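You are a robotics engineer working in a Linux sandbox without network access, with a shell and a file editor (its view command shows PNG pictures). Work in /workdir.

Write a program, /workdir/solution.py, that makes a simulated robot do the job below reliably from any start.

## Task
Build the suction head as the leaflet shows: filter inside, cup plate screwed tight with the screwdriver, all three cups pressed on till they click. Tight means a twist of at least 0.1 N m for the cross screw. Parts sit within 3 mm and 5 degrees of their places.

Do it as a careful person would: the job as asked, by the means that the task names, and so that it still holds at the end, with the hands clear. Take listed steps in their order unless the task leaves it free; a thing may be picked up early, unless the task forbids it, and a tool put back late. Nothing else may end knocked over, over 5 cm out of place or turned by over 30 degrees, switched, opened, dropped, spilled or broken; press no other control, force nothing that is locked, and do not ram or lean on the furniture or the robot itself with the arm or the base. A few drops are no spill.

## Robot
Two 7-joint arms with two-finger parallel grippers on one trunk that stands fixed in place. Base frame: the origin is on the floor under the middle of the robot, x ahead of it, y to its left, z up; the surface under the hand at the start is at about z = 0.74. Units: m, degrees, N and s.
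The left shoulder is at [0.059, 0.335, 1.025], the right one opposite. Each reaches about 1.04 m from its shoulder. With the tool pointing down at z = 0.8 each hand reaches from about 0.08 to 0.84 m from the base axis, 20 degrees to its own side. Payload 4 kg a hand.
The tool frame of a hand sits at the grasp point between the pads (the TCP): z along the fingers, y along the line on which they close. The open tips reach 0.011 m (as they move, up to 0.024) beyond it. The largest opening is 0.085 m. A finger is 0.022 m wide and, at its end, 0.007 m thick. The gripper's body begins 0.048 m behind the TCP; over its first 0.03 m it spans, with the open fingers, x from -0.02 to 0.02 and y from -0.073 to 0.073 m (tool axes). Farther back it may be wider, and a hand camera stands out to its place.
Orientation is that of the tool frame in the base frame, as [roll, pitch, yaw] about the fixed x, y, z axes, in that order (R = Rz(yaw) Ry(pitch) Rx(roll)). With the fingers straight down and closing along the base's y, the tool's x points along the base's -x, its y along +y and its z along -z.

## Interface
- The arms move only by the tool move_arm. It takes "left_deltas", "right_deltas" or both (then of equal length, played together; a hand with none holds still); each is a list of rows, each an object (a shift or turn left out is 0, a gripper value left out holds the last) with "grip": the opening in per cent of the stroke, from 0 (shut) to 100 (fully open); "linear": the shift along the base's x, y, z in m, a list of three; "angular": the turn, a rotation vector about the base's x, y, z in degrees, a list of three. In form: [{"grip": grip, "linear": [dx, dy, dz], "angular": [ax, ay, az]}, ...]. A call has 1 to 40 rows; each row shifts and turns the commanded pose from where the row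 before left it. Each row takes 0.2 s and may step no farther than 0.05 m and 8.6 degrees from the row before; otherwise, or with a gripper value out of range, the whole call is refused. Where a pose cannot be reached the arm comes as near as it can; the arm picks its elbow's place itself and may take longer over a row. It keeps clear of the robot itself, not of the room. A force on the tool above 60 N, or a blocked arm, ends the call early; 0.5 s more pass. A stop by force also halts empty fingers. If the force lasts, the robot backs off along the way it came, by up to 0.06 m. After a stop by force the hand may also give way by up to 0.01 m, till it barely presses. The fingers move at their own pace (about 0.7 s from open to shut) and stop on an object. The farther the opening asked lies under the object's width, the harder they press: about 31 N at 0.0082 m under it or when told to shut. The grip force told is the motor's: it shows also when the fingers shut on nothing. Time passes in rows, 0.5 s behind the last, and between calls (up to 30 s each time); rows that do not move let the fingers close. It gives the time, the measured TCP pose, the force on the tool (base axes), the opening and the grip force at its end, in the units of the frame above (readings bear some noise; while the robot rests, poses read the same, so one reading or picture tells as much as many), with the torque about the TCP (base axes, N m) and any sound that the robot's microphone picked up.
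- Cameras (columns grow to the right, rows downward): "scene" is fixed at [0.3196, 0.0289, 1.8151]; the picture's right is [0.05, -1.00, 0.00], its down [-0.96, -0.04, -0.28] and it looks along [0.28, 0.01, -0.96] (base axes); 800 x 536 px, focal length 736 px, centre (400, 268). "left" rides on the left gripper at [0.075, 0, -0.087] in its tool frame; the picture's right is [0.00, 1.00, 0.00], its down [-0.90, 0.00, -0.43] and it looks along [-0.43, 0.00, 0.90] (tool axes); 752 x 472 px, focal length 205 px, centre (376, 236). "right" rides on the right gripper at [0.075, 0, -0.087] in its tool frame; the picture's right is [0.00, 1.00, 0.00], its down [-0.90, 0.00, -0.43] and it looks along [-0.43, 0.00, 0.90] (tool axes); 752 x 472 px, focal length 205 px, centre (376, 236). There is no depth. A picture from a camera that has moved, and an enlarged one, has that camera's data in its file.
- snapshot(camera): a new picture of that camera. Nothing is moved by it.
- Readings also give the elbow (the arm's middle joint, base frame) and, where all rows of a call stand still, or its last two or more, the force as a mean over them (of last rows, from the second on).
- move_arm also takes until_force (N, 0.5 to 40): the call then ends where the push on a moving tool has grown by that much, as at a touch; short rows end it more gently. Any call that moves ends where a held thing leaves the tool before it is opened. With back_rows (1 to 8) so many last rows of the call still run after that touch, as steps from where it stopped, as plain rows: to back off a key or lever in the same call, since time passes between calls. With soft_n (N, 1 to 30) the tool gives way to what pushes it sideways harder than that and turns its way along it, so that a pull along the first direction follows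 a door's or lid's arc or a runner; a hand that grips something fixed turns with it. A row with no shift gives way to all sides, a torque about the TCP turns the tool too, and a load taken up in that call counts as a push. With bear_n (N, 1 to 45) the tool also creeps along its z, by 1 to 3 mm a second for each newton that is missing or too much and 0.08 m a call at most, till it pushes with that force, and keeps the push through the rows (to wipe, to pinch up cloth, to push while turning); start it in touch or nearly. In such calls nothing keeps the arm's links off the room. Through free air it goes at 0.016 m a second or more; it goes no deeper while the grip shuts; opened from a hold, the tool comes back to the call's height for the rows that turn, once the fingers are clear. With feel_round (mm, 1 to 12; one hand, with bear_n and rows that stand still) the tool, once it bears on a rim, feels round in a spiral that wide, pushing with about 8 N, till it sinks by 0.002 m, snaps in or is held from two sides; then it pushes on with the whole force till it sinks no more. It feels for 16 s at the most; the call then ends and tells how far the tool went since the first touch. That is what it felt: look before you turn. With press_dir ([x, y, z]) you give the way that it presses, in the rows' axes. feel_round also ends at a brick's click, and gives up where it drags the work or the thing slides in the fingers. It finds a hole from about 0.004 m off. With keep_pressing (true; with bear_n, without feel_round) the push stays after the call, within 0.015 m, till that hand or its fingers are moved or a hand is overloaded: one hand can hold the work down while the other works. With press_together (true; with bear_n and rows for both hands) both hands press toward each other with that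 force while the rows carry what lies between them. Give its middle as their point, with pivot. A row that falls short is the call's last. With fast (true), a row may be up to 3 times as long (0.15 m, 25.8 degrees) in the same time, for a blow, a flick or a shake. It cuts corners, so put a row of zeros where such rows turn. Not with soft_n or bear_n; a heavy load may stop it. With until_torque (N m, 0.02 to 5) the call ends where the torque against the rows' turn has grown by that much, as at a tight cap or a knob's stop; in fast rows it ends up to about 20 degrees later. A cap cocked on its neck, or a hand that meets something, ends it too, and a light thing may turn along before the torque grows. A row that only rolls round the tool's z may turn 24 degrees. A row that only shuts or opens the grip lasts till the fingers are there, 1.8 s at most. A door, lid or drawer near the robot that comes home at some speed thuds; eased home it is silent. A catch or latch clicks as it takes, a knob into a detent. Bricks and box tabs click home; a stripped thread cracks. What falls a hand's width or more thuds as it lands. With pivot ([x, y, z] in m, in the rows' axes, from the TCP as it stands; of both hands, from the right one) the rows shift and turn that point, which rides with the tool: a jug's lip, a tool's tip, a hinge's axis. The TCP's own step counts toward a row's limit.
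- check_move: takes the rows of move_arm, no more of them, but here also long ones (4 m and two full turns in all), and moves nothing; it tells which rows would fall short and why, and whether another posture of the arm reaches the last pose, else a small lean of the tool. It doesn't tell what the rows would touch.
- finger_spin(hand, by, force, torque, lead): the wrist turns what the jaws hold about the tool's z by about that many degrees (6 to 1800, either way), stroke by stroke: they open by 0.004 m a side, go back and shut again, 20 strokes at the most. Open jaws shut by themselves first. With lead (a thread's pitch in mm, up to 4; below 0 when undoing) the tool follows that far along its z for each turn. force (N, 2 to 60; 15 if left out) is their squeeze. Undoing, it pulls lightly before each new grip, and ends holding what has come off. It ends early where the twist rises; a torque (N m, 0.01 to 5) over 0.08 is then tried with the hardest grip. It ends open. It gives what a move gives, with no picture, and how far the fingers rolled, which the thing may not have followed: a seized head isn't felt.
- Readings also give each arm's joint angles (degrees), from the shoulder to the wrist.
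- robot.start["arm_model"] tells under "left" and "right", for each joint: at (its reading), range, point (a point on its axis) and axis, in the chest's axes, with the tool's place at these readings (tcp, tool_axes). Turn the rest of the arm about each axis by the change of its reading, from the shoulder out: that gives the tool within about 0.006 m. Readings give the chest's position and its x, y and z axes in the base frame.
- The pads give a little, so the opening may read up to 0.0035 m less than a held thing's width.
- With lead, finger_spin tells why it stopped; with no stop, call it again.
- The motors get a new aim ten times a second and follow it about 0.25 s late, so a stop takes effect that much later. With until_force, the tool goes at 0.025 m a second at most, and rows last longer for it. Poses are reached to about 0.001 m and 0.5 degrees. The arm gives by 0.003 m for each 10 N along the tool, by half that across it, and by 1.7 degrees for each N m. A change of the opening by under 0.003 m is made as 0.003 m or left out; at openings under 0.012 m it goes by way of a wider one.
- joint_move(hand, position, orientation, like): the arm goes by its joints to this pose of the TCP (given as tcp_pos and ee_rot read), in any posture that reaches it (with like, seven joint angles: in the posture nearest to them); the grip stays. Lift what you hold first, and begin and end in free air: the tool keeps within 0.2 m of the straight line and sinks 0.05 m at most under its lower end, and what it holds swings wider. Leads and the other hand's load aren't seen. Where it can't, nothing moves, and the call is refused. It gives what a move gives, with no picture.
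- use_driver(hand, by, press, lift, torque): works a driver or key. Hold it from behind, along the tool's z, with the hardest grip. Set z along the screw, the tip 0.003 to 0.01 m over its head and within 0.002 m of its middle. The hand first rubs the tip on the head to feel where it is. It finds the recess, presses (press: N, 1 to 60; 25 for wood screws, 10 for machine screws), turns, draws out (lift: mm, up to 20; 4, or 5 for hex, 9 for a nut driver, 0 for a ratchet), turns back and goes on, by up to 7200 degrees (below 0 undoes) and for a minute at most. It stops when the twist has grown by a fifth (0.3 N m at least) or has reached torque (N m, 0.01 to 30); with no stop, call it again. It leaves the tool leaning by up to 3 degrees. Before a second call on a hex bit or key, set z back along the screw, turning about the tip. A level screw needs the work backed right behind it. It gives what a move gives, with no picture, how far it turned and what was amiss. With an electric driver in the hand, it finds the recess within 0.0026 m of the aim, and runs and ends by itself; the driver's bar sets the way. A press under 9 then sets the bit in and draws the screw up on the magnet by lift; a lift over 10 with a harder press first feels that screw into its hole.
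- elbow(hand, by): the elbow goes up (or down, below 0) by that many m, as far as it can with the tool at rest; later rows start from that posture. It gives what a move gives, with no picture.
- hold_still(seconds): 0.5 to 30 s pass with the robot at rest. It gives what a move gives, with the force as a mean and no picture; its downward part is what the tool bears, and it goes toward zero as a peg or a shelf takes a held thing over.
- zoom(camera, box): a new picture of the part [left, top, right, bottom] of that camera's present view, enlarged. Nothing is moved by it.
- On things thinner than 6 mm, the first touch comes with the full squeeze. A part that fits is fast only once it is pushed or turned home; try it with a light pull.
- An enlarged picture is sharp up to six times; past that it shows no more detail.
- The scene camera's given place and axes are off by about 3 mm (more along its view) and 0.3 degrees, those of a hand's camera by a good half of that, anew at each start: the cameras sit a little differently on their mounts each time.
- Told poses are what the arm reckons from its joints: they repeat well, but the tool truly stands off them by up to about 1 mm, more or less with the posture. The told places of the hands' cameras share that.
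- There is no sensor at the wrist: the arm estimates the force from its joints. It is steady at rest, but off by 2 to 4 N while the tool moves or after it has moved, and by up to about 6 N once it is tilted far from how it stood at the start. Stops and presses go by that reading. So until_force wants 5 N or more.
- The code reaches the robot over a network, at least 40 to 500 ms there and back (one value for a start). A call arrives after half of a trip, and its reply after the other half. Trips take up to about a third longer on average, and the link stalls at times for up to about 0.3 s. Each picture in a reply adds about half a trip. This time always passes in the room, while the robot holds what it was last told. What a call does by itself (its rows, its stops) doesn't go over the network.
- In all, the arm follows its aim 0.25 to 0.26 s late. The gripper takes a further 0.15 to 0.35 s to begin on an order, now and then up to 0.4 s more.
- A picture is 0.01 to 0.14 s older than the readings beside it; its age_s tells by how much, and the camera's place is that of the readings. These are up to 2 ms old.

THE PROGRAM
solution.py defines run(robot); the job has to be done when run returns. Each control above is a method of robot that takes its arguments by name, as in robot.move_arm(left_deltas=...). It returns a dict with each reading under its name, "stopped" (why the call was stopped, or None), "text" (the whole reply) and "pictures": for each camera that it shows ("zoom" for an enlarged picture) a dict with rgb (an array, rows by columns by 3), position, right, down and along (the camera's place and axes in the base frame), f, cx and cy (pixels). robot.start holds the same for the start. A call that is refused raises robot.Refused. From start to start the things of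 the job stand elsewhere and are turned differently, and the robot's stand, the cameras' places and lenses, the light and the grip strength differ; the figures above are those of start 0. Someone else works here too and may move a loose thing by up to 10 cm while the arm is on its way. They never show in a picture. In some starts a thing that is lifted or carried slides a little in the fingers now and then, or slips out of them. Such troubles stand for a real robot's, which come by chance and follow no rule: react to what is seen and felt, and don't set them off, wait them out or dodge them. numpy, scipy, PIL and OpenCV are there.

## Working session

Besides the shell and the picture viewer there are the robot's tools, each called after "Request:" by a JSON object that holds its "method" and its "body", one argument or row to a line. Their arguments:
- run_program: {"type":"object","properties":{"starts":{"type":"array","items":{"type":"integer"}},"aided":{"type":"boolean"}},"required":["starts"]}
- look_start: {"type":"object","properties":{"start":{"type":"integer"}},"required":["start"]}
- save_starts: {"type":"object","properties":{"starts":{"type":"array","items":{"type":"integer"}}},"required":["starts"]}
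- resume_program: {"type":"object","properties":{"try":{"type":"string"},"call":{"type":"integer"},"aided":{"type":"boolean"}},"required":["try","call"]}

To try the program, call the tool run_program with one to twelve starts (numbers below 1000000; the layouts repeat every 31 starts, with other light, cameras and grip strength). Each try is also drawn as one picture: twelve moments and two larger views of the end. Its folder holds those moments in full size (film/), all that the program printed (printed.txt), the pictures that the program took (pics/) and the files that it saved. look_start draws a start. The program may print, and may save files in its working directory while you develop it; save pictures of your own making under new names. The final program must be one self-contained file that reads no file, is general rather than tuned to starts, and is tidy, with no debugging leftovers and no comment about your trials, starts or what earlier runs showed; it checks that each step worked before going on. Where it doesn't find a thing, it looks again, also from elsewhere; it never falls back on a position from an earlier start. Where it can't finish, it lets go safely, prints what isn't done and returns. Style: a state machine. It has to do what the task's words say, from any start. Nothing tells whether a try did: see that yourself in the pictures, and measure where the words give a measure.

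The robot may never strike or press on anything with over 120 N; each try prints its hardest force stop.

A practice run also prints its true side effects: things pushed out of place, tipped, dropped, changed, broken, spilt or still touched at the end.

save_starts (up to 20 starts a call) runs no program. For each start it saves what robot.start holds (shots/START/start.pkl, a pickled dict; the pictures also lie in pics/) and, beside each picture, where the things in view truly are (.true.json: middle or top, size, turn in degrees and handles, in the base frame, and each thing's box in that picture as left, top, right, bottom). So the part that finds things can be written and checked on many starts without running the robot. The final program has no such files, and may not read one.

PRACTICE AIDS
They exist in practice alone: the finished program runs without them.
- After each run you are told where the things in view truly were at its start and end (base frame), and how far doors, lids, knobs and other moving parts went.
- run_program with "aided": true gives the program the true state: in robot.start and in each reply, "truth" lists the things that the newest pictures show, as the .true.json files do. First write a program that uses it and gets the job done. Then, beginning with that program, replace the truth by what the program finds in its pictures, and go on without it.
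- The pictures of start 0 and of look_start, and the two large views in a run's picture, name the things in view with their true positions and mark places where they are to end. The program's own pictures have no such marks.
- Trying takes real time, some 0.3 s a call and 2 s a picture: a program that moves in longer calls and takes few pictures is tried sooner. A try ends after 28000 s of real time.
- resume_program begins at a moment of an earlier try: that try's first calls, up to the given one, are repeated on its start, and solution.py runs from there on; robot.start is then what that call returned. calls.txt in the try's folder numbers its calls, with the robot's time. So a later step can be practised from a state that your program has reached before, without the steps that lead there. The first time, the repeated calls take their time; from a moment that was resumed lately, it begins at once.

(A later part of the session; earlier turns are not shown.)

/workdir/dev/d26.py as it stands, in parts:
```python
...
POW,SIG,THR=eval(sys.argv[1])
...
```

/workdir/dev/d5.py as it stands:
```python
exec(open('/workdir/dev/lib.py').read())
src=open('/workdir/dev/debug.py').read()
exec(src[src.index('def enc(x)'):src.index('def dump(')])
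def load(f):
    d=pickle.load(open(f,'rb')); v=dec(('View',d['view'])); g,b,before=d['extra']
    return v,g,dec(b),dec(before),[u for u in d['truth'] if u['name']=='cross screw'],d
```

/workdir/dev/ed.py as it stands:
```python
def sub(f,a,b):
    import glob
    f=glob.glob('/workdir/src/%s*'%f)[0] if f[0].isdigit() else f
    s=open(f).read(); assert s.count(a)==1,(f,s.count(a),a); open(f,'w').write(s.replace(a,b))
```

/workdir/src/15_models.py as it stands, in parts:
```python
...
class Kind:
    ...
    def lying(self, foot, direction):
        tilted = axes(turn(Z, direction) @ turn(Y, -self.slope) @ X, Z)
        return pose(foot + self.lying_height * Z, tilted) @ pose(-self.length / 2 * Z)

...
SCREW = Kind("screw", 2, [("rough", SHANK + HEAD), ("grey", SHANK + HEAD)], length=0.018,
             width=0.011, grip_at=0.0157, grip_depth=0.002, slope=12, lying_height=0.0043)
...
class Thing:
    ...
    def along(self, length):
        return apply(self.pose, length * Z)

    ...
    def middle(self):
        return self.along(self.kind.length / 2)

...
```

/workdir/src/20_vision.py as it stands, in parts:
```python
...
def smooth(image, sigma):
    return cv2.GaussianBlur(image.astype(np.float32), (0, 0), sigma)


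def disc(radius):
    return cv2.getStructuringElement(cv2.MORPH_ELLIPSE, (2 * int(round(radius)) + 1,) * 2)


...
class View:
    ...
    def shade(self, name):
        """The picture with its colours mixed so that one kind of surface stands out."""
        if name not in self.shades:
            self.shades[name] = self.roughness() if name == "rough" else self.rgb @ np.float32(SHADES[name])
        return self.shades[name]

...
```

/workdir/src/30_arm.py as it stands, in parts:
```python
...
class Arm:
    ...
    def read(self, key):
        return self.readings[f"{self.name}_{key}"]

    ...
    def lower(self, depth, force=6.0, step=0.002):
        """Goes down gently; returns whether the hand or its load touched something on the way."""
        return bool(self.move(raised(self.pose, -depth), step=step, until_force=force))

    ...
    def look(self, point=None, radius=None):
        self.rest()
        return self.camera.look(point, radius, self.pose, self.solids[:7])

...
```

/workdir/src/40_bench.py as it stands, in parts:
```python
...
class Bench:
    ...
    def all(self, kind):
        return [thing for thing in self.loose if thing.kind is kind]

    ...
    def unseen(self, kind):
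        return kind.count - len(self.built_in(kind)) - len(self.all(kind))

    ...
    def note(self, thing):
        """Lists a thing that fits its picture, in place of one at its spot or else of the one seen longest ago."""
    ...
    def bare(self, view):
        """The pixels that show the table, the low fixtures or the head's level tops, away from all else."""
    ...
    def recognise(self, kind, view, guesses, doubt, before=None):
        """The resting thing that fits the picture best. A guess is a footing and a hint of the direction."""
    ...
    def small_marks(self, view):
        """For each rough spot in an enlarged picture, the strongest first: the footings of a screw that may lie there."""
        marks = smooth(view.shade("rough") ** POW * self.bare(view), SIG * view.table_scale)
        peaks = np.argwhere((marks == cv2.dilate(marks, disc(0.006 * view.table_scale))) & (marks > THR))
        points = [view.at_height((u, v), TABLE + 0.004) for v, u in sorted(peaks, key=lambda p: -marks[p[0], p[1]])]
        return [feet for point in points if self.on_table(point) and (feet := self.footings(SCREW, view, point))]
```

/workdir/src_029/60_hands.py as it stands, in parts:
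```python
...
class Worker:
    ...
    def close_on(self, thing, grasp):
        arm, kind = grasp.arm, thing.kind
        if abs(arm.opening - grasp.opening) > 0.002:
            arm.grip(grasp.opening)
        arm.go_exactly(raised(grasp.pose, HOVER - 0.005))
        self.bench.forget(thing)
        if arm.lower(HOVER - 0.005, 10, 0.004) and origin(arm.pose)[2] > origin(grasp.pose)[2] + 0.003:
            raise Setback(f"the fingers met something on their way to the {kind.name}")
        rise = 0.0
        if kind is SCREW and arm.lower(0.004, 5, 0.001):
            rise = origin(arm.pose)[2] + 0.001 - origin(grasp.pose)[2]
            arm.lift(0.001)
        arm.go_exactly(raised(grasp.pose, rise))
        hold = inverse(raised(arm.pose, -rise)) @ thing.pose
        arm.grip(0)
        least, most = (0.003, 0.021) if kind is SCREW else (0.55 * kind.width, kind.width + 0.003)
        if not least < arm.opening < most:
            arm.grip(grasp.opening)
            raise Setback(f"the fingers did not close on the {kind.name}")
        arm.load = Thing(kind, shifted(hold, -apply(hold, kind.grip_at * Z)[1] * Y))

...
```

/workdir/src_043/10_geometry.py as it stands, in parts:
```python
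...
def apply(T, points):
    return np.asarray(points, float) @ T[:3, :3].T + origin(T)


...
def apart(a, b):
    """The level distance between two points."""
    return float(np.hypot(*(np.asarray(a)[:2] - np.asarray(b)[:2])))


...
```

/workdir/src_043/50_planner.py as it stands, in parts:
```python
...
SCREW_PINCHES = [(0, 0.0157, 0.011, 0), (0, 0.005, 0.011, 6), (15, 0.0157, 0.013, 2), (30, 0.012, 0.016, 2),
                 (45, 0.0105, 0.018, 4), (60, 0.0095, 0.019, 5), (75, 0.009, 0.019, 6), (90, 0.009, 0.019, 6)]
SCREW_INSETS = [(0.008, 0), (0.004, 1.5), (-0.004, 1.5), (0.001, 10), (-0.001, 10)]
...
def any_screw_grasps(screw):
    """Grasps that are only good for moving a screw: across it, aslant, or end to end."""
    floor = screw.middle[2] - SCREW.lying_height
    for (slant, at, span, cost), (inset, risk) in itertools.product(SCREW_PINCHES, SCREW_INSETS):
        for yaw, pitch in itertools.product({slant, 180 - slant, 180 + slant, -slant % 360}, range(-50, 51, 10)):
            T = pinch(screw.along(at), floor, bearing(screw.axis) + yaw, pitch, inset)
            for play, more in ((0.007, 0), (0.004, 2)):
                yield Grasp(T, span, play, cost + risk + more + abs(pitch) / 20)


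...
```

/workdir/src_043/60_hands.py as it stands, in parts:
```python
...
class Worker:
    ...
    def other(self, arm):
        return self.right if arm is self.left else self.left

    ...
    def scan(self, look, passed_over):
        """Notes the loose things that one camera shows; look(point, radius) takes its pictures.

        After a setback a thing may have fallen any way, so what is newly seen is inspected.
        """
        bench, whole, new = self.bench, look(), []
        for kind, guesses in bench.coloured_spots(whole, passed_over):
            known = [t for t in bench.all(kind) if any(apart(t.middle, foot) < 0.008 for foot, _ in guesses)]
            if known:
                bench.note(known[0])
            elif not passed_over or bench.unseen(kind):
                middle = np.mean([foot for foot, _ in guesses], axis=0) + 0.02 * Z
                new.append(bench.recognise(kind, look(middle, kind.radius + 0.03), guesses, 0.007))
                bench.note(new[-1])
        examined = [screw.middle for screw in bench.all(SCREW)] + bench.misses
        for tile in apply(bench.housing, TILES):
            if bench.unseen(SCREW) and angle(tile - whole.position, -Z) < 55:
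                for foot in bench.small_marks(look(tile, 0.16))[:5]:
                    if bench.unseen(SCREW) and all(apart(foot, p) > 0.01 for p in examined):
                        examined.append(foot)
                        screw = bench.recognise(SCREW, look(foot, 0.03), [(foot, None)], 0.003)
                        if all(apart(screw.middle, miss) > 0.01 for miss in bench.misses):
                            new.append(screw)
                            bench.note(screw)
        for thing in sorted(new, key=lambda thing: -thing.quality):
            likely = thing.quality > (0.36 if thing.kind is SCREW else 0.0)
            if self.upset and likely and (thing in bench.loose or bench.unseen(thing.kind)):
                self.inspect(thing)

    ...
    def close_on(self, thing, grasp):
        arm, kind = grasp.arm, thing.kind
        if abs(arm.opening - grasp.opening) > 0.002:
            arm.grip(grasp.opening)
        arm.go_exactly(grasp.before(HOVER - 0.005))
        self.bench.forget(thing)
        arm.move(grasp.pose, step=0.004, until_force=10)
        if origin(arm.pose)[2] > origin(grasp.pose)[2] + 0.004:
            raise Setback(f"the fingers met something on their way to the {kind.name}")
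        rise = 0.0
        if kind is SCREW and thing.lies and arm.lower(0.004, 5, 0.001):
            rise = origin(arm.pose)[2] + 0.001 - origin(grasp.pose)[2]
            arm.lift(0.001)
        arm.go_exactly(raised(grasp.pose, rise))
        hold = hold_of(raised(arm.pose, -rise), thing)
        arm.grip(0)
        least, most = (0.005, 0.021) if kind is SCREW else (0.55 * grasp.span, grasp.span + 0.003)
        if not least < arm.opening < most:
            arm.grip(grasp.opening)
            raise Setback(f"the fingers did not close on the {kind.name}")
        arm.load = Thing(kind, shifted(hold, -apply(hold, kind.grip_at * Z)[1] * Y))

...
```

```bash
cd /workdir; cat dev/debug.py; cat build.sh resume.sh; cat dev/inject.py dev/hard.py; cat dev/ed.py
```

```text
# ---- development aids (not part of the final program)
import os, time, pickle, traceback
np.set_printoptions(precision=4, suppress=True, linewidth=200)
DBG = dict(n=0, truth=[], calls=0, t=0)
os.makedirs('dbg', exist_ok=True)
NAMES = {'air filter': AIR_FILTER, 'cup plate': CUP_PLATE, 'cross screw': SCREW, 'suction cup': SUCTION_CUP, 'cross screwdriver': DRIVER}
import builtins
LOG = open('log.txt', 'w'); MOVES = open('moves.txt', 'w')
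def say(*a): builtins.print('[%d %.0fs]' % (DBG['calls'], DBG['t']), *a, file=LOG, flush=True)
def print(*a): say('!!', *a)
class Spy:
    def __init__(s, robot): s._r = robot; s.start = robot.start; s.Refused = robot.Refused
    def __getattr__(s, name):
        f = getattr(s._r, name)
        def g(**kw):
            DBG['calls'] += 1
            r = f(**kw)
            if 'truth' in r and r.get('pictures'): DBG['truth'] = r['truth']
            if 't' in r: DBG['t'] = r['t']
            if 'left_tcp_pos' in r:
                for h in ('left', 'right'):
                    if h + '_deltas' in kw or kw.get('hand') == h:
                        builtins.print(DBG['calls'], name, h, len(kw.get(h + '_deltas', [])), {k: v for k, v in kw.items() if 'deltas' not in k}, [x for x in kw.get(h + '_deltas', [])[:1] if 'grip' in x], r[h + '_tcp_pos'], r[h + '_ee_rot'], 'F', r[h + '_wrist_force'], 'w', r[h + '_opening'], r[h + '_gripper_force'], r[h + '_joint angles'], (r['stopped'] or '')[:70], file=MOVES, flush=True)
            if name == 'check_move' and 'every row is in reach' not in r['text']: say('   check_move:', r['text'][:160].replace('\n', ' '))
            heard = [l for l in r['text'].split('\n') if 'heard' in l]
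            if heard: say('   ', heard)
            if r.get('stopped') and 'as much as was asked' not in r['stopped']: say('   stop:', r['stopped'][:150])
            if name == 'use_driver': say('   ', [l for l in r['text'].split('\n') if not l.startswith(('left', 'right', 'chest', 't:'))])
            return r
        return g
def overlay(view, items, tag):
    DBG['n'] += 1
    im = np.clip(view.rgb * 160, 0, 255).astype(np.uint8)[..., ::-1].copy()
    for solids in items:
        try: p, n = view.outline(solids, count=70)
        except Exception: continue
        for u in view.project(p): cv2.circle(im, (int(u[0] * 8), int(u[1] * 8)), 7, (0, 0, 255), -1, cv2.LINE_AA, 3)
    cv2.putText(im, '%d %s' % (DBG['calls'], tag), (5, 25), 0, 0.8, (0, 255, 255), 2)
    cv2.imwrite('dbg/%03d_%s.jpg' % (DBG['n'], tag.split()[0]), im)
    if KEEP_VIEWS:
        v = View.__new__(View); v.__dict__.update(view.__dict__); v.shades = {}; v.rgb = view.rgb.astype(np.float16)
        pickle.dump(dict(view=v.__dict__, items=items, truth=DBG['truth'], tag=tag, extra=DBG.pop('extra', None)), open('dbg/%03d_%s.pkl' % (DBG['n'], tag.split()[0]), 'wb'))
KEEP_VIEWS = True
def versus(thing):
    tr = [u for u in DBG['truth'] if NAMES.get(u['name']) is thing.kind]
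    m = thing.middle if thing.kind is not CUP_PLATE else apply(thing.pose, [-0.0145, 0, 0.015])
    s = '%s q%.2f at %s tilt %.0f' % (thing.kind.name, thing.quality, m.round(4), angle(thing.axis, Z))
    if thing.kind is CUP_PLATE: s += ' yaw %.1f' % wrap(bearing(thing.pose[:3, 0]) - 90)
    if not tr: return s
    u = min(tr, key=lambda u: np.linalg.norm(np.array(u['centre']) - m))
    return s + ' | off %s tilt %s yaw %s' % (((m - u['centre']) * 1000).round(1), u['tilt'], u['yaw'])
_rec = Bench.recognise
def recognise(self, kind, view, guesses, doubt, before=None):
    t = _rec(self, kind, view, guesses, doubt, before)
    who = 'scene' if view.position[2] > 1.3 else 'hand'
    say('  see(%s)' % who, versus(t)); DBG['extra'] = (guesses, enc(self), enc(before))
    overlay(view, [moved(t.pose, s) for _, s in kind.looks], '%s_%s q%.2f' % (who, kind.name, t.quality))
    return t
Bench.recognise = recognise
_lean = Bench.recognise_leaning
def recognise_leaning(self, level, views):
    t0 = time.process_time(); t = _lean(self, level, views)
    say('  !! lean', versus(t), 'cpu %.0f' % (time.process_time() - t0))
    for v in views:
        DBG['extra'] = (enc(level), enc(self), enc(t))
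        overlay(v, [moved(t.pose, s) for _, s in t.kind.looks], 'lean_%s q%.2f' % (t.kind.name, t.quality))
    return t
Bench.recognise_leaning = recognise_leaning
_look = Camera.look
def look(self, *a, **k):
    DBG['view'] = _look(self, *a, **k); return DBG['view']
Camera.look = look
def wrap_method(cls, name, before=None, after=None):
    f = getattr(cls, name, None)
    if f is None: return
    def g(self, *a, **k):
        if before: before(self, *a, **k)
        r = None
        try:
            r = f(self, *a, **k); return r
        finally:
            if after:
                try: after(self, r, *a, **k)
                except Exception: say(traceback.format_exc())
    g.__name__ = name; setattr(cls, name, g)
def describe(T):
    yaw, lean = yaw_and_lean(T[:3, :3]); return '%s yaw %.0f lean %.0f@%.0f' % (origin(T).round(4), yaw, np.linalg.norm(lean), bearing(-T[:3, 2]))
def before_load(s, arm, *a, **k): DBG['hold'] = arm.load.pose
def after_load(s, r, arm, *a, **k):
    if not arm.load: return
    h = arm.held; d = arm.load.along(h.kind.grip_at) - apply(DBG['hold'], h.kind.grip_at * Z)
    h.quality = arm.load.quality; say('  load', versus(h), 'moved', (d * 1000).round(1), rotation_vector(arm.load.pose[:3, :3] @ DBG['hold'][:3, :3].T).round(1), 'open', arm.opening)
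    DBG['extra'] = (arm.pose, DBG['hold'], arm.opening)
    overlay(DBG['view'], [moved(h.pose, s) for _, s in HELD_LOOKS.get(h.kind, h.kind.looks)], 'load_%s q%.2f' % (h.kind.name, h.quality))
wrap_method(Worker, 'check_load', before_load, after_load)
wrap_method(Worker, 'close_on', lambda s, t, g: say(' grasp', t.kind.name, g.arm.name, describe(g.pose), 'open %.3f cost %.1f' % (g.opening, g.cost)),
            lambda s, r, t, g: say('  closed', g.arm.opening, 'off', ((origin(g.arm.pose) - origin(g.pose)) * 1000).round(1), 'q', g.arm.read('joint angles')))
wrap_method(Worker, 'set_in', lambda s, arm, goal, *a, **k: (say(' set_in', describe(goal @ inverse(arm.load.pose)), 'q', arm.read('joint angles')), DBG.update(goal=goal)), lambda s, *a, **k: DBG.pop('goal', None))
wrap_method(Arm, 'lower', None, lambda arm, r, *a, **k: 'goal' in DBG and arm.load and say('   poke', r, ((origin(arm.held.pose) - origin(DBG['goal'])) * 1000).round(1), arm.read('wrist_force')))
wrap_method(Worker, 'put_down', None, lambda s, r, arm, g: say(' put down', describe(arm.pose)))
wrap_method(Arm, 'calibrate', None, lambda s, r: say('calibrated', s.name, s.camera.error * 1000, s.read('joint angles')))
wrap_method(Job, 'find_fixtures', None, lambda s, r: s.bench and say('housing', origin(s.bench.housing), bearing(s.bench.housing[:3, 0]), s.scene.error, 'leaflet', origin(s.bench.leaflet), 'parkings', [a.parking for a in s.arms]))
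_fit = fit
def fit(views, looks, T, *a, **k):
    r = _fit(views, looks, T, *a, **k)
    who = __import__('sys')._getframe(1).f_code.co_name
    if who == 'find_bit': DBG.setdefault('qs', []).append(round(r[1], 2))
    elif who not in ('refit', 'check_load', 'calibrate', '<genexpr>', 'recognise_leaning'):
        say('  fit in', who, 'q%.2f' % r[1], 'moved', ((origin(r[0]) - origin(T)) * 1000).round(1), rotation_vector(r[0][:3, :3] @ T[:3, :3].T).round(1), 'to', origin(r[0]).round(4))
        DBG['extra'] = (T, a, k); overlay(views[0], [moved(r[0], s) for _, s in looks], '%s q%.2f' % (who, r[1]))
    return r
def enc(x):
    if isinstance(x, Thing): return ('Thing', x.kind.name, x.pose, x.quality)
    if isinstance(x, Kind): return ('Kind', x.name)
    if isinstance(x, View): return ('View', {**x.__dict__, 'shades': {}, 'rgb': x.rgb.astype(np.float16)})
    if isinstance(x, Bench): return ('Bench', enc(x.__dict__))
    if isinstance(x, list): return [enc(y) for y in x]
    if isinstance(x, dict): return {enc(k): enc(v) for k, v in x.items()}
    return x
def dec(x):
    K = {k.name: k for k in KINDS}
    if isinstance(x, tuple) and isinstance(x[0], str):
        if x[0] == 'Thing': return Thing(K[x[1]], x[2], x[3])
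        if x[0] == 'Kind': return K[x[1]]
        if x[0] == 'View': v = View.__new__(View); v.__dict__.update(x[1]); v.rgb = v.rgb.astype(np.float32); return v
        if x[0] == 'Bench': b = Bench(None, None); b.__dict__.update(dec(x[1])); return b
    if isinstance(x, list): return [dec(y) for y in x]
    if isinstance(x, dict): return {dec(k): dec(v) for k, v in x.items()}
    return x
def dump(job, name):
    os.makedirs('states', exist_ok=True)
    d = {k: enc(v) for k, v in job.__dict__.items() if k not in ('left', 'right', 'arms', 'scene', 'interrupted', 'get_ready')}
    cams = [(c.white, c.error) for c in (job.scene, job.left.camera, job.right.camera)]
    pickle.dump(dict(job=d, cams=cams, loads=[enc(a.load) for a in job.arms], state=name, parkings=[a.parking for a in job.arms]), open('states/%d_%s.pkl' % (DBG['calls'], name), 'wb'))
    say('STATE', name)
STATES = 'insert_filter clear_round_housing seat_plate stand_screw take_driver tighten return_driver press_cup give_up'.split()
for _n in STATES: wrap_method(Job, _n, lambda s, _n=_n: dump(s, _n))
RESUME = None
def restore(robot):
    import base64, zlib
    call, blob = RESUME; d = pickle.loads(zlib.decompress(base64.b64decode(blob)))
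    job = Job(Spy(robot)); job.__dict__.update(dec(d['job'])); DBG['calls'] = call + 3
    for c, (w, e) in zip((job.scene, job.left.camera, job.right.camera), d['cams']): c.white, c.error = w, e
    for a, l in zip(job.arms, d['loads']): a.load = dec(l); a.at_rest = False
    for a, p in zip(job.arms, d.get('parkings', [0, 0])): a.parking = p
    job.get_ready = getattr(job, d['state'])
    return job
def tipinfo(arm): return ((origin(arm.held.pose) - DBG['hole']) * 1000).round(1) if arm.load else None
wrap_method(Worker, 'drive', lambda s, arm, head: DBG.update(hole=head))
wrap_method(Worker, 'find_bit', None, lambda s, r, arm, R: arm.load and (say('  bit', (origin(arm.load.pose) * 1000).round(1), 'q', DBG.pop('qs', None), 'lean %.0f' % angle(R[:, 2], Z), arm.read('joint angles')),
            overlay(DBG['view'], [arm.held.solids[-2:]], 'bit')))
wrap_method(Worker, 'set_bit', None, lambda s, r, arm, *a: say('   touch', tipinfo(arm)))
wrap_method(Arm, 'twist', None, lambda arm, r, p, ax, deg, pace: say('   twist', deg, pace, r, tipinfo(arm), arm.read('wrist_force'), 'j7', arm.read('joint angles')[6]))
wrap_method(Arm, 'press', None, lambda arm, r, f: say('   press', arm.clicks, round(1000 * (origin(arm.pose)[2] - f), 1), arm.read('wrist_force'), arm.load and origin(arm.held.pose).round(4)))
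def run(robot):
    t0 = time.process_time()
    try: (restore(robot) if RESUME else Job(Spy(robot))).run()
    except Exception: say('!! CRASH', traceback.format_exc()[-1500:]); builtins.print('CRASH')
    say('cpu', round(time.process_time() - t0))
def after_slip(job, r):
    if DBG.get('lost') and not any(a.load for a in job.arms) and job.bench:
        job.park(); job.scene.look()
        say('!! LANDED', [((np.array(u['centre']) - origin(job.bench.housing)).round(3).tolist(), u['tilt']) for u in DBG['truth'] if NAMES.get(u['name']) is DBG['lost']])
    DBG['lost'] = None
_call = Arm.call
def call(self, tool, **k):
    kind = self.load and self.load.kind
    try: return _call(self, tool, **k)
    except Setback as e:
        if 'slipped' in str(e): DBG['lost'] = kind
        raise
Arm.call = call
wrap_method(Job, 'recover', None, after_slip)
_marks = Bench.small_marks
def small_marks(self, view):
    r = _marks(self, view); DBG['m'] = DBG.get('m', 0) + 1
    if DBG['m'] < 70:
        os.makedirs('marks', exist_ok=True)
        pickle.dump(dict(view=enc(view), bench=enc(self), truth=DBG['truth'], found=r), open('marks/%04d.pkl' % DBG['calls'], 'wb'))
    return r
Bench.small_marks = small_marks
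MOST_CALLS = 2500
def cut(job):
    if DBG['calls'] > MOST_CALLS: job.PATIENCE = 0
wrap_method(Job, 'recover', cut)
#!/bin/bash
# build.sh [final|extra.py]
cd /workdir
cat src/*.py > solution.py
if [ "$1" != final ]; then cat dev/debug.py >> solution.py; [ -n "$1" ] && cat "$1" >> solution.py; fi
python3 -m py_compile solution.py && wc -l solution.py
#!/bin/bash
# resume.sh RUN CALL [extra.py]
cd /workdir
python3 - "$1" "$2" > /tmp/res.py <<'P'
import sys,glob,base64,zlib
f=sorted(glob.glob('/workdir/runs/%s/states/%s_*.pkl'%tuple(sys.argv[1:3])))[-1]
print('RESUME = (%s, %r)'%(sys.argv[2], base64.b64encode(zlib.compress(open(f,'rb').read())).decode()))
P
[ -n "$3" ] && cat "$3" >> /tmp/res.py
./build.sh /tmp/res.py

# ---- test harness: lets go of loads during carries
import random
DROP = dict(p=0.75, most={'filter': 2, 'plate': 2, 'screw': 4, 'cup': 4, 'screwdriver': 2}, n=Counter(), skip_drive=True, late=0.7)
RND = random.Random()
Job.PATIENCE = 12
_play = Arm.play
def play(self, rows, **options):
    way = sum(np.linalg.norm(r.get('linear', [0])) for r in rows)
    if self.load and not options and way > 0.05 and len(rows) > 8 and DBG.get('job') and DBG['job'].bench:
        name = self.load.kind.name
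        track = origin(self.pose) + np.cumsum([r.get('linear', [0, 0, 0]) for r in rows], axis=0)
        over = [i for i, p in enumerate(track) if apart(p, origin(DBG['job'].bench.housing)) < 0.1]
        late = RND.random() < DROP['late']
        ks = over if late else list(range(len(rows)))
        if ks and DROP['n'][name] < DROP['most'][name] and RND.random() < DROP['p'] * (0.6 if len(rows) == 40 else 1):
            DROP['n'][name] += 1
            k = max(0, RND.choice(ks) - 3); rows = [dict(r) for r in rows[:k + 5]]
            rows[k]['grip'] = min(100, (max(self.opening, self.load.kind.width) + 0.02) / STROKE * 100)
            load, self.load = self.load, None
            _play(self, rows); say('!! INJECT', name, (origin(self.pose) - origin(DBG['job'].bench.housing)).round(3)); self.load = load
            return _play(self, [{'grip': 0}])
    return _play(self, rows, **options)
Arm.play = play
wrap_method(Job, 'run', lambda s: DBG.update(job=s))
if DROP['skip_drive']:
    def drive(self, arm, head): pass
    Worker.drive = drive

# ---- test harness: leaves the screws close to the housing, then seats the plate
import random
MOST_CALLS = 1100
def insert_filter(self):
    self.bench.mounted.append(Thing(AIR_FILTER, self.bench.seats(AIR_FILTER)[0]))
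    if not self.confirm(AIR_FILTER, self.bench.seats(AIR_FILTER)): return _insert(self)
    return self.clear_round_housing
_insert = Job.insert_filter
def clear_round_housing(self):
    self.survey(); rnd = random.Random(); h = origin(self.bench.housing)
    done = DBG.setdefault('placed', [])
    for screw in self.bench.all(SCREW):
        if len(done) == 2 or any(apart(screw.middle, p) < 0.03 for p in done): continue
        while True:
            az = rnd.uniform(0, 360)
            if all(abs(wrap(az - bearing(p - h))) > 60 for p in done): break
        p = h + rnd.uniform(0.057, 0.078) * heading(az); p[2] = TABLE + 0.008
        goals = [(SCREW.lying(p + z * Z, a), 400 * z + rnd.random()) for z in (0.003, 0.01, 0.02, 0.03) for a in range(0, 360, 15)]
        goals += [(SCREW.standing(p + z * Z, a), 400 * z + 5) for z in (0.003, 0.01, 0.02) for a in range(0, 360, 15)]
        goals.sort(key=lambda g: g[1])
        arm = self.take(screw, lambda seen: self.plan(seen, goals, self.arms, for_good=False))
        if arm:
            goal = self.choose_goal(arm, goals)
            self.travel(arm, raised(goal @ inverse(arm.load.pose), 0.01)); arm.lower(0.01); self.release(arm); done.append(p)
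    if len(done) < 2 and DBG.setdefault('tries', 0) < 2:
        DBG['tries'] += 1; return self.clear_round_housing
    self.park(); self.scene.look()
    say('!! PLACED', [((np.array(u['centre']) - h).round(3).tolist(), u['tilt'], u['yaw']) for u in DBG['truth'] if u['name'] == 'cross screw'])
    return self.seat_plate
Job.clear_round_housing = clear_round_housing
_seat = Job.seat_plate
def seat_plate(self):
    r = _seat(self)
    if r == self.stand_screw:
        for s in self.bench.all(SCREW): self.bench.forget(s)
        self.upset = True
    return r
Job.seat_plate = seat_plate
def take_driver(self): say('!! BOTH STAND')
Job.take_driver = take_driver
def sub(f,a,b):
    import glob
    f=glob.glob('/workdir/src/%s*'%f)[0] if f[0].isdigit() else f
    s=open(f).read(); assert s.count(a)==1,(f,s.count(a),a); open(f,'w').write(s.replace(a,b))
```

```bash
cd /workdir; cat > /tmp/e.py <<'P'
exec(open('/workdir/dev/ed.py').read())
sub('40','''        marks = smooth(view.shade("rough") ** POW * self.bare(view), SIG * view.table_scale)
        peaks = np.argwhere((marks == cv2.dilate(marks, disc(0.006 * view.table_scale))) & (marks > THR))''',
'''        marks = smooth(view.shade("rough") ** 20 * self.bare(view), 0.003 * view.table_scale)
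        peaks = np.argwhere((marks == cv2.dilate(marks, disc(0.006 * view.table_scale))) & (marks > 0.03))''')
sub('60','''                middle = np.mean([foot for foot, _ in guesses], axis=0) + 0.02 * Z
                new.append(bench.recognise(kind, look(middle, kind.radius + 0.03), guesses, 0.007))
                bench.note(new[-1])
''','''                middle = np.mean([foot for foot, _ in guesses], axis=0) + 0.02 * Z
                thing = bench.recognise(kind, look(middle, kind.radius + 0.03), guesses, 0.007)
                if all(apart(thing.middle, other.middle) > 0.008 for other in bench.all(kind)):
                    new.append(thing)
                bench.note(thing)
''')
sub('60','''                for foot in bench.small_marks(look(tile, 0.16))[:5]:
                    if bench.unseen(SCREW) and all(apart(foot, p) > 0.01 for p in examined):
                        examined.append(foot)
                        screw = bench.recognise(SCREW, look(foot, 0.03), [(foot, None)], 0.003)
                        if all(apart(screw.middle, miss) > 0.01 for miss in bench.misses):
                            new.append(screw)
                            bench.note(screw)
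''','''                for feet in bench.small_marks(look(tile, 0.16))[:4]:
                    if bench.unseen(SCREW) and all(apart(foot, p) > 0.012 for foot in feet for p in examined):
                        screw = bench.recognise(SCREW, look(feet[0], 0.03), [(foot, None) for foot in feet], 0.003)
                        if all(apart(screw.middle, p) > 0.007 for p in examined):
                            new.append(screw)
                            bench.note(screw)
                        examined.append(screw.middle)
''')
sub('60','(0.36 if thing.kind is SCREW else 0.0)','(0.3 if thing.kind is SCREW else 0.0)')
P
python3 /tmp/e.py; cat dev/d15.py; cat dev/d26.py | head -60
```

```text
"""all screw grasps: slant, inset, opening after shutting, force"""
exec(open('/workdir/dev/lib.py').read())
import re
for f in sorted(sum([glob.glob('/workdir/runs/%s/log.txt'%g) for g in sys.argv[1:]],[])):
    L=open(f).read().split('\n'); H=None; last=None
    try: M=open(f.replace('log.txt','moves.txt')).read().split('\n')
    except Exception: continue
    shuts=[(int(m.split()[0]),m) for m in M if "'grip': 0.0" in m]
    for i,l in enumerate(L):
        m=re.search(r'\] housing \[([^\]]*)\]',l)
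        if m: H=np.array(m[1].split(),float)
        m=re.search(r'(see\(hand\)|lean) screw q(\S+) at \[([^\]]*)\] tilt (\d+) \| off \[([^\]]*)\] tilt (\d+) yaw (\S+)',l)
        if m and float(m[2])>0.43: last=m
        m=re.search(r'^\[(\d+).*grasp screw (\w+) \[([^\]]*)\] yaw (\S+) lean (\d+)@(\S+) open (\S+) cost (\S+)',l)
        if m and last and H is not None:
            c=next((x for x in L[i:i+8] if 'closed' in x),''); ok=not any('!!' in x and ('did not close' in x or 'met some' in x) for x in L[i:i+6] if int(x[1:].split()[0])<int(m[1])+25)
            if not c: continue
            end=int(c[1:].split()[0]); s=[x for n,x in shuts if int(m[1])<n<=end]
            w=re.search(r"F \[([^\]]*)\] w (\S+) (\S+)",s[0]) if s else None
            p=np.array(last[3].split(),float); off=np.array(last[5].split(),float); tr=p-off/1000; T=np.array(m[3].split(),float)
            lean,laz=float(m[5]),float(m[6]); tip=T-0.023*np.sin(np.radians(lean))*heading(laz)
            d=tr-tip; yaw=float(m[4]); sl=abs(wrap(yaw-float(last[7])-90))
            if min(sl,180-sl)>10 or not ok:
              print(f[14:-8].replace('_start','_'),m[1],'OK  ' if ok else 'FAIL',((tr-H+[0,0,0.075])*1000).round(),'t%s/%s'%(last[4],last[6]),'sl %3.0f'%wrap(yaw-float(last[7])-90),'ln %2.0f'%lean,'al %.0f ac %.0f'%(1000*d@heading(yaw),1000*d@heading(yaw+90)),'op',m[7],'->',w and (w[2],w[3],w[1].split()[-1]))
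"""small_marks benchmark"""
exec(open('/workdir/dev/d5.py').read())
cv2.setNumThreads(1)
POW,SIG,THR=eval(sys.argv[1])
L='/workdir/dev/marks_list.pkl'
if not os.path.exists(L):
    out=[]; seen=[]
    for f in sorted(glob.glob('/workdir/runs/0[34]*/marks/*.pkl')):
        d=pickle.load(open(f,'rb')); v=dec(d['view']); b=dec(d['bench']); run=f.split('/')[3]
        tr=[u for u in d['truth'] if u['name']=='cross screw' and not(u['tilt']<20 and u['centre'][2]>0.8) and v.shows(np.array(u['centre']),25)]
        key=(run,tuple(v.position.round(2)),tuple(v.axes[2].round(2)),tuple(v.centre.round(-2)),tuple(tuple(np.round(u['centre'],2)) for u in tr))
        if key in seen: continue
        seen.append(key)
        if tr or len(seen)%6==0: out.append((f,tr))
    pickle.dump(out,open(L,'wb'))
G=pickle.load(open(L,'rb'))
def one(g):
    f,tr=g; d=pickle.load(open(f,'rb')); v=dec(d['view']); b=dec(d['bench']); v.shades={}
    if v.position[2]<1.3:
        R=v.axes.T@np.array([[0,1,0],[-0.9,0,-0.43],[-0.43,0,0.9]]); T=pose(v.position-R@[0.075,0,-0.087],R)
        v.hidden=v.hidden+moved(T,[box(*hand_boxes(0.085)[6].T)])
    found=b.small_marks(v); ranks=[]
    for u in tr:
        c=np.array(u['centre']); px=v.project(c); sc=v.scale(c)
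        hit=[i for i,p in enumerate(found) if np.linalg.norm(v.project(p[0]+0.004*Z)-px)/sc<0.009]
        vis=v.share(c+ring(0.006,0))>0.9 and b.relief(None).shows(Thing(SCREW,SCREW.lying(c+0.006*Z,0)),v.position)
        ranks.append((hit[0] if hit else 99,vis,sc,c,c-origin(b.housing)))
    return f,ranks,len(found)
from multiprocessing import Pool
with Pool(2) as p: R=p.map(one,G,4)
pickle.dump(R,open('/workdir/dev/marks_%s.pkl'%sys.argv[2],'wb'))
A=[(r,f) for f,rs,n in R for r in rs if r[1]]
for who in (0,1):
  for nearh in (0,1):
    B=[r[0] for r,f in A if (np.abs(r[4][:2]).max()<0.085 or r[3][2]>0.75)==nearh and (pickle.load(open(f,'rb'))['view'][1]['position'][2]>1.3)==who]
    print(['hand','scene'][who],['open','near'][nearh],len(B),'rank<1',sum(b<1 for b in B),'<3',sum(b<3 for b in B),'<5',sum(b<5 for b in B),'found',sum(b<99 for b in B))
print('views',len(R),'marks per view',np.mean([min(5,n) for f,rs,n in R]).round(2))
```

```bash
cd /workdir; cat > /tmp/e.py <<'P'
exec(open('/workdir/dev/ed.py').read())
sub('60','''        if kind is SCREW and thing.lies and arm.lower(0.004, 5, 0.001):
            rise''','''        if kind is SCREW and thing.lies:
            arm.lower(0.004, 5, 0.001)
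            rise''')
sub('60','(0.005, 0.021) if kind is SCREW','(0.003, 0.021) if kind is SCREW')
sub('50','''    floor = screw.middle[2] - SCREW.lying_height
    for (slant, at, span, cost), (inset, risk) in itertools.product(SCREW_PINCHES, SCREW_INSETS):
''','''    level = SCREW.lying(0 * Z, 0)
    for (slant, at, span, cost), (inset, risk) in itertools.product(SCREW_PINCHES, SCREW_INSETS):
        floor = screw.along(at)[2] - apply(level, at * Z)[2]
''')
P
python3 /tmp/e.py; ./build.sh dev/hard.py; sed -i 's/^POW,SIG,THR=eval(sys.argv\[1\])//' dev/d26.py; cat dev/lib.py dev/d5.py; cat dev/rep.py
```

```text
2222 solution.py
import glob,pickle,sys,time,json,os
sys.path.insert(0,'/workdir')
from mont import mont
for _f in sorted(glob.glob('/workdir/src/*.py')): exec(compile(open(_f).read(),_f,'exec'))
np.set_printoptions(precision=4,suppress=True,linewidth=200)
def logs():
    for f in sorted(glob.glob('/workdir/runs/0[12]*/log.pkl'),key=lambda f:int(f.split('start')[1].split('/')[0])):
        yield int(f.split('start')[1].split('/')[0]),pickle.load(open(f,'rb'))
def whites(log):
    w={}
    for l in log:
        if l['tag']=='fingers': w[l['cam']]=np.median(l['pic']['rgb'][:250,250:500].reshape(-1,3),0)
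        if l['tag']=='tile' and 'scene' not in w: w['scene']=np.median(l['pic']['rgb'].reshape(-1,3),0)
    return w
def draw(view,items,ctr=None,half=None,k=1):
    im=np.clip(view.rgb*150,0,255).astype(np.uint8)[...,::-1].copy()
    off=np.zeros(2)
    if ctr is not None:
        c=view.project(ctr); h=int(half*view.scale(ctr)); off=np.round(c)-h
        im=cv2.warpAffine(im,np.array([[1,0,-off[0]],[0,1,-off[1]]],float),(2*h,2*h)); k=k/(2*h)
    if k!=1: im=cv2.resize(im,None,fx=k,fy=k,interpolation=cv2.INTER_CUBIC)
    for solids in items:
        p,n=view.outline(solids,count=90)
        for u in (view.project(p)-off+0.5)*k-0.5: cv2.circle(im,(int(u[0]*8),int(u[1]*8)),5,(0,0,255),-1,cv2.LINE_AA,3)
    return im
exec(open('/workdir/dev/lib.py').read())
src=open('/workdir/dev/debug.py').read()
exec(src[src.index('def enc(x)'):src.index('def dump(')])
def load(f):
    d=pickle.load(open(f,'rb')); v=dec(('View',d['view'])); g,b,before=d['extra']
    return v,g,dec(b),dec(before),[u for u in d['truth'] if u['name']=='cross screw'],d
import sys,glob,re
W=int(sys.argv[2]) if len(sys.argv)>2 else 150
for d in sorted(glob.glob('/workdir/runs/'+sys.argv[1]),key=lambda d:(d.split('_start')[0],int(d.split('start')[1]))):
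    print('==',d.split('/')[-1]); out=[]
    for l in open(d+'/log.txt'):
        if '!!' in l:
            k=l.split('!!')[1].strip()
            m=re.match(r'lean (\w+) q([\d.]+) at \[(.*?)\] tilt (\d+)(.*?)( \| off \[(.*?)\] tilt (\d+) yaw (\S+))? cpu (\d+)',k)
            key=k
            if m:
                off=[round(float(x)) for x in m[7].split()] if m[7] else None
                k='lean %s q%s tilt %s/%s off %s'%(m[1],m[2],m[4],m[8],off); key=(m[1],tuple(round(float(x)*50) for x in m[3].split()))
            hit=[o for o in out[-4:] if o[2]==key]
            if hit and 'slipped' not in k: hit[0][1]+=1
            elif 'slipped' in k and out and 'INJECT' in out[-1][0]: pass
            else: out.append([re.match(r'\[\d+',l)[0][1:]+' '+k,1,key])
    for l,n,_ in out: print('  ',l[:W],'x%d'%n if n>1 else '')
```

Request:
{"method": "run_program", "body": {
  "starts": [167,168,38,47,40,41,43,44],
  "aided": true
}}

```text
start 167: the program ran to its end; ended at 1442 s after 750 calls; force stops 0; side effects: none; picture: runs/044_start167/film.png
truly, at the start (base frame, m): air filter middle [0.657, 0.205, 0.759], turned -154.0 degrees; cup plate middle [0.675, 0.402, 0.755], turned -58.0 degrees; suction cup middle [0.749, -0.006, 0.758], turned -155.0 degrees; suction cup middle [0.701, 0.072, 0.758], turned 134.0 degrees; suction cup middle [0.567, -0.171, 0.758], turned 101.0 degrees; cross screwdriver middle [0.402, -0.06, 0.755], turned -57.0 degrees
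truly, at the end (base frame, m): air filter middle [0.6, 0.09, 0.81], turned -132.0 degrees; cup plate middle [0.585, 0.09, 0.83], turned -90.0 degrees; cross screw middle [0.6, 0.125, 0.824], turned 118.0 degrees; cross screw middle [0.6, 0.055, 0.824], turned 59.0 degrees; suction cup middle [0.749, -0.006, 0.758], turned -155.0 degrees; suction cup middle [0.701, 0.072, 0.758], turned 134.0 degrees; suction cup middle [0.567, -0.171, 0.758], turned 101.0 degrees; cross screwdriver middle [0.402, -0.06, 0.755], turned -57.0 degrees; leaflet middle [0.896, 0.07, 0.873], turned -89.0 degrees

start 168: the program ran to its end; ended at 1919 s after 1146 calls; force stops 0; side effects: none; picture: runs/044_start168/film.png
truly, at the start (base frame, m): air filter middle [0.538, 0.141, 0.759], turned 57.0 degrees; cup plate middle [0.727, 0.46, 0.755], turned -16.0 degrees; cross screw middle [0.742, 0.051, 0.744], turned -111.0 degrees; cross screw middle [0.627, 0.015, 0.744], turned 96.0 degrees; suction cup middle [0.702, 0.233, 0.758], turned 125.0 degrees; suction cup middle [0.76, 0.098, 0.758], turned -95.0 degrees; suction cup middle [0.664, -0.082, 0.77], turned -144.0 degrees; cross screwdriver middle [0.518, -0.1, 0.755], turned -87.0 degrees
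truly, at the end (base frame, m): cup plate middle [0.635, 0.143, 0.83], turned -94.0 degrees; cross screw middle [0.701, 0.181, 0.752], turned 163.0 degrees; suction cup middle [0.43, 0.08, 0.758], turned 78.0 degrees; suction cup middle [0.76, 0.098, 0.758], turned -95.0 degrees; suction cup middle [0.664, -0.082, 0.77], turned -144.0 degrees

start 38: the program ran to its end; ended at 1754 s after 1593 calls; force stops 0; side effects: none; picture: runs/044_start38/film.png
truly, at the start (base frame, m): air filter middle [0.741, 0.11, 0.759], turned -128.0 degrees; cup plate middle [0.663, 0.331, 0.755], turned -134.0 degrees; cross screw middle [0.831, -0.282, 0.744], turned -63.0 degrees; cross screw middle [0.768, -0.181, 0.744], turned 140.0 degrees; suction cup middle [0.665, -0.038, 0.758], turned -143.0 degrees; suction cup middle [0.676, -0.281, 0.758], turned 154.0 degrees; suction cup middle [0.689, -0.167, 0.77], turned -178.0 degrees; cross screwdriver middle [0.447, -0.095, 0.755], turned -72.0 degrees
truly, at the end (base frame, m): cup plate middle [0.635, 0.09, 0.83], turned -90.0 degrees; cross screw middle [0.65, 0.055, 0.824], turned 93.0 degrees; cross screw middle [0.46, 0.083, 0.744], turned -99.0 degrees; suction cup middle [0.665, -0.038, 0.758], turned -143.0 degrees; suction cup middle [0.676, -0.281, 0.758], turned 154.0 degrees; suction cup middle [0.689, -0.167, 0.77], turned -178.0 degrees

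start 47: the program ran to its end; ended at 1975 s after 1254 calls; force stops 0; side effects: none; picture: runs/044_start47/film.png
truly, at the start (base frame, m): air filter middle [0.601, 0.235, 0.759], turned 120.0 degrees; cup plate middle [0.529, 0.364, 0.755], turned -164.0 degrees; cross screw middle [0.714, -0.273, 0.744], turned -9.0 degrees; cross screw middle [0.431, 0.12, 0.744], turned 174.0 degrees; suction cup middle [0.534, 0.219, 0.758], turned 59.0 degrees; suction cup middle [0.744, -0.136, 0.758], turned 115.0 degrees; suction cup middle [0.614, -0.001, 0.758], turned -170.0 degrees; cross screwdriver middle [0.568, -0.188, 0.755], turned -55.0 degrees; leaflet middle [0.861, 0.216, 0.873], turned -93.0 degrees
truly, at the end (base frame, m): cup plate middle [0.585, 0.091, 0.83], turned -91.0 degrees; cross screw middle [0.56, 0.041, 0.752], turned 9.0 degrees; cross screw middle [0.6, 0.125, 0.824], turned 82.0 degrees; suction cup middle [0.534, 0.219, 0.758], turned 59.0 degrees; suction cup middle [0.744, -0.136, 0.758], turned 115.0 degrees; suction cup middle [0.43, 0.04, 0.758], turned -124.0 degrees

start 40: the program ran to its end; ended at 2604 s after 1868 calls; force stops 0; side effects: none; picture: runs/044_start40/film.png
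truly, at the start (base frame, m): air filter middle [0.478, 0.146, 0.759], turned -89.0 degrees; cup plate middle [0.641, 0.266, 0.755], turned 142.0 degrees; cross screw middle [0.483, 0.03, 0.744], turned -11.0 degrees; cross screw middle [0.649, -0.061, 0.744], turned -74.0 degrees; suction cup middle [0.639, -0.114, 0.77], turned 58.0 degrees; suction cup middle [0.704, -0.033, 0.758], turned -18.0 degrees; suction cup middle [0.721, -0.155, 0.758], turned -84.0 degrees; cross screwdriver middle [0.387, -0.095, 0.755], turned -123.0 degrees; leaflet middle [0.875, 0.133, 0.873], turned -85.0 degrees
truly, at the end (base frame, m): cup plate middle [0.585, 0.041, 0.83], turned -91.0 degrees; cross screw middle [0.533, 0.071, 0.749], turned 137.0 degrees; cross screw middle [0.57, 0.079, 0.752], turned 95.0 degrees; suction cup middle [0.639, -0.114, 0.77], turned 58.0 degrees; suction cup middle [0.704, -0.033, 0.758], turned -18.0 degrees; suction cup middle [0.721, -0.155, 0.758], turned -84.0 degrees

start 41: the program ran to its end; ended at 1968 s after 1252 calls; force stops 0; side effects: none; picture: runs/044_start41/film.png
truly, at the start (base frame, m): air filter middle [0.653, 0.126, 0.759], turned -38.0 degrees; cup plate middle [0.578, 0.273, 0.755], turned 20.0 degrees; cross screw middle [0.771, -0.168, 0.744], turned 13.0 degrees; cross screw middle [0.786, -0.237, 0.744], turned -36.0 degrees; suction cup middle [0.603, -0.037, 0.758], turned -30.0 degrees; suction cup middle [0.651, -0.312, 0.758], turned 115.0 degrees; suction cup middle [0.709, -0.073, 0.758], turned 133.0 degrees; cross screwdriver middle [0.467, -0.088, 0.755], turned -110.0 degrees
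truly, at the end (base frame, m): cup plate middle [0.635, 0.041, 0.83], turned -91.0 degrees; cross screw middle [0.672, 0.095, 0.752], turned 76.0 degrees; cross screw middle [0.65, 0.005, 0.824], turned -52.0 degrees; suction cup middle [0.603, -0.037, 0.758], turned -30.0 degrees; suction cup middle [0.651, -0.312, 0.758], turned 115.0 degrees; suction cup middle [0.709, -0.073, 0.758], turned 133.0 degrees

start 43: the program ran to its end; ended at 2020 s after 1101 calls; force stops 0; side effects: none; picture: runs/044_start43/film.png
truly, at the start (base frame, m): air filter middle [0.657, 0.205, 0.759], turned -154.0 degrees; cup plate middle [0.675, 0.402, 0.755], turned -58.0 degrees; cross screw middle [0.629, -0.285, 0.744], turned -104.0 degrees; cross screw middle [0.654, -0.019, 0.744], turned -27.0 degrees; suction cup middle [0.749, -0.006, 0.758], turned -155.0 degrees; suction cup middle [0.701, 0.072, 0.758], turned 134.0 degrees; suction cup middle [0.567, -0.171, 0.758], turned 101.0 degrees; cross screwdriver middle [0.402, -0.06, 0.755], turned -57.0 degrees
truly, at the end (base frame, m): cup plate middle [0.585, 0.091, 0.83], turned -91.0 degrees; cross screw middle [0.6, 0.125, 0.824], turned -122.0 degrees; cross screw middle [0.616, 0.157, 0.75], turned 165.0 degrees; suction cup middle [0.427, 0.159, 0.758], turned 150.0 degrees; suction cup middle [0.43, 0.28, 0.758], turned 9.0 degrees; suction cup middle [0.567, -0.171, 0.758], turned 101.0 degrees

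start 44: the program ran to its end; ended at 2178 s after 1393 calls; force stops 0; side effects: none; picture: runs/044_start44/film.png
truly, at the start (base frame, m): air filter middle [0.538, 0.141, 0.759], turned 57.0 degrees; cup plate middle [0.727, 0.461, 0.755], turned -16.0 degrees; cross screw middle [0.742, 0.052, 0.744], turned -111.0 degrees; cross screw middle [0.627, 0.015, 0.744], turned 96.0 degrees; suction cup middle [0.702, 0.233, 0.758], turned 125.0 degrees; suction cup middle [0.76, 0.098, 0.758], turned -95.0 degrees; suction cup middle [0.664, -0.082, 0.77], turned -144.0 degrees; cross screwdriver middle [0.518, -0.1, 0.755], turned -87.0 degrees
truly, at the end (base frame, m): cup plate middle [0.635, 0.14, 0.83], turned -90.0 degrees; cross screw middle [0.65, 0.175, 0.824], turned -179.0 degrees; suction cup middle [0.368, -0.041, 0.758], turned 49.0 degrees; suction cup middle [0.429, 0.078, 0.758], turned 116.0 degrees; suction cup middle [0.664, -0.082, 0.77], turned -144.0 degrees
```

```bash
cd /workdir; python3 dev/rep.py '044*' 170 | grep -v "lean " | cut -c1-200
```

```text
== 044_start38
   186 PLACED [([-0.093, -0.044, -0.071], 78, 96.0), ([-0.012, 0.072, -0.071], 78, 111.0)] 
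   314 stand_screw: the screw is not where it was 
   719 stand_screw: there is no way to take the screw 
   881 stand_screw: the screw slipped out of the left hand 
   887 LANDED [([0.163, -0.014, -0.071], 78), ([-0.191, -0.009, -0.071], 78)] 
   1590 stand_screw: no screw is to be seen 
   1593 Not done: 1 x screw not in place. 
   1593 Not done: 3 x cup not in place. 
   1593 Not done: 2 x screw not tight. 
== 044_start40
   83 insert_filter: the filter slipped out of the right hand 
   89 LANDED [([-0.112, 0.07, -0.059], 90)] 
   230 clear_round_housing: the screw cannot be brought to its place as it is held 
   297 clear_round_housing: the screw slipped out of the right hand 
   303 LANDED [] 
   324 PLACED [] 
   432 stand_screw: the fingers did not close on the screw 
   474 stand_screw: there is no way to take the screw x2
   992 stand_screw: the screw is not where it was 
   1865 stand_screw: there is no way to take the screw 
   1868 Not done: 2 x screw not in place. 
   1868 Not done: 3 x cup not in place. 
   1868 Not done: 2 x screw not tight. 
== 044_start41
   302 PLACED [([0.048, 0.053, -0.063], 78, -24.0), ([0.004, -0.125, -0.071], 78, 75.0)] 
   310 seat_plate: the plate is not where it was 
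   640 stand_screw: there is no way to take the screw 
   732 stand_screw: the screw slipped out of the left hand 
   740 LANDED [([0.022, 0.056, -0.063], 78), ([0.0, -0.034, 0.009], 0)] 
   950 stand_screw: the screw is not where it was x2
   1029 stand_screw: there is no way to take the screw 
   1252 Not done: 1 x screw not in place. 
   1252 Not done: 3 x cup not in place. 
   1252 Not done: 2 x screw not tight. 
== 044_start43
   86 insert_filter: the fingers did not close on the filter 
   132 insert_filter: the filter slipped out of the left hand 
   138 LANDED [([-0.024, 0.207, -0.059], 90)] 
   293 PLACED [([0.071, -0.059, -0.071], 78, -166.0), ([0.016, 0.067, -0.065], 126, 165.0)] 
   311 seat_plate: the plate slipped out of the left hand 
   317 LANDED [([0.051, 0.214, -0.06], 0)] 
   448 stand_screw: the screw is not where it was 
   603 stand_screw: the screw is not where it was 
   958 stand_screw: there is no way to take the screw 
   1101 stand_screw: the left hand has no clear way 
   1101 Not done: 1 x screw not in place. 
   1101 Not done: 3 x cup not in place. 
   1101 Not done: 2 x screw not tight. 
== 044_start44
   133 clear_round_housing: the fingers did not close on the screw 
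   216 PLACED [([0.042, -0.052, -0.063], 78, 149.0), ([0.01, 0.069, -0.066], 114, 32.0)] 
   430 stand_screw: the fingers did not close on the screw 
   610 stand_screw: there is no way to take the screw 
   936 stand_screw: no screw is to be seen 
   1082 stand_screw: there is no way to take the screw 
   1390 stand_screw: no screw is to be seen 
   1393 Not done: 1 x screw not in place. 
   1393 Not done: 3 x cup not in place. 
   1393 Not done: 2 x screw not tight. 
== 044_start47
   287 PLACED [([-0.04, -0.049, -0.063], 78, 9.0), ([-0.017, 0.059, -0.063], 78, -120.0)] 
   314 seat_plate: the plate slipped out of the left hand 
   321 LANDED [([-0.074, 0.272, -0.06], 0)] 
   662 stand_screw: there is no way to take the screw x2
   918 stand_screw: there is no way to take the screw 
   1249 stand_screw: no screw is to be seen 
   1254 Not done: 1 x screw not in place. 
   1254 Not done: 3 x cup not in place. 
   1254 Not done: 2 x screw not tight. 
== 044_start167
   162 clear_round_housing: the screw is not where it was 
   407 PLACED [([-0.043, -0.044, -0.063], 78, 82.0), ([-0.068, 0.04, -0.066], 118, 115.0)] 
   548 stand_screw: the fingers did not close on the screw 
   750 BOTH STAND 
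== 044_start168
   65 insert_filter: the filter is not where it was 
   263 PLACED [([0.051, 0.041, -0.063], 78, 163.0), ([-0.045, -0.048, -0.063], 78, 81.0)] 
   353 stand_screw: the screw is not where it was 
   428 stand_screw: the fingers did not close on the screw x2
   706 stand_screw: the fingers did not close on the screw 
   837 stand_screw: there is no way to take the screw 
   1141 stand_screw: no screw is to be seen 
   1146 Not done: 2 x screw not in place. 
   1146 Not done: 3 x cup not in place. 
   1146 Not done: 2 x screw not tight. 
```

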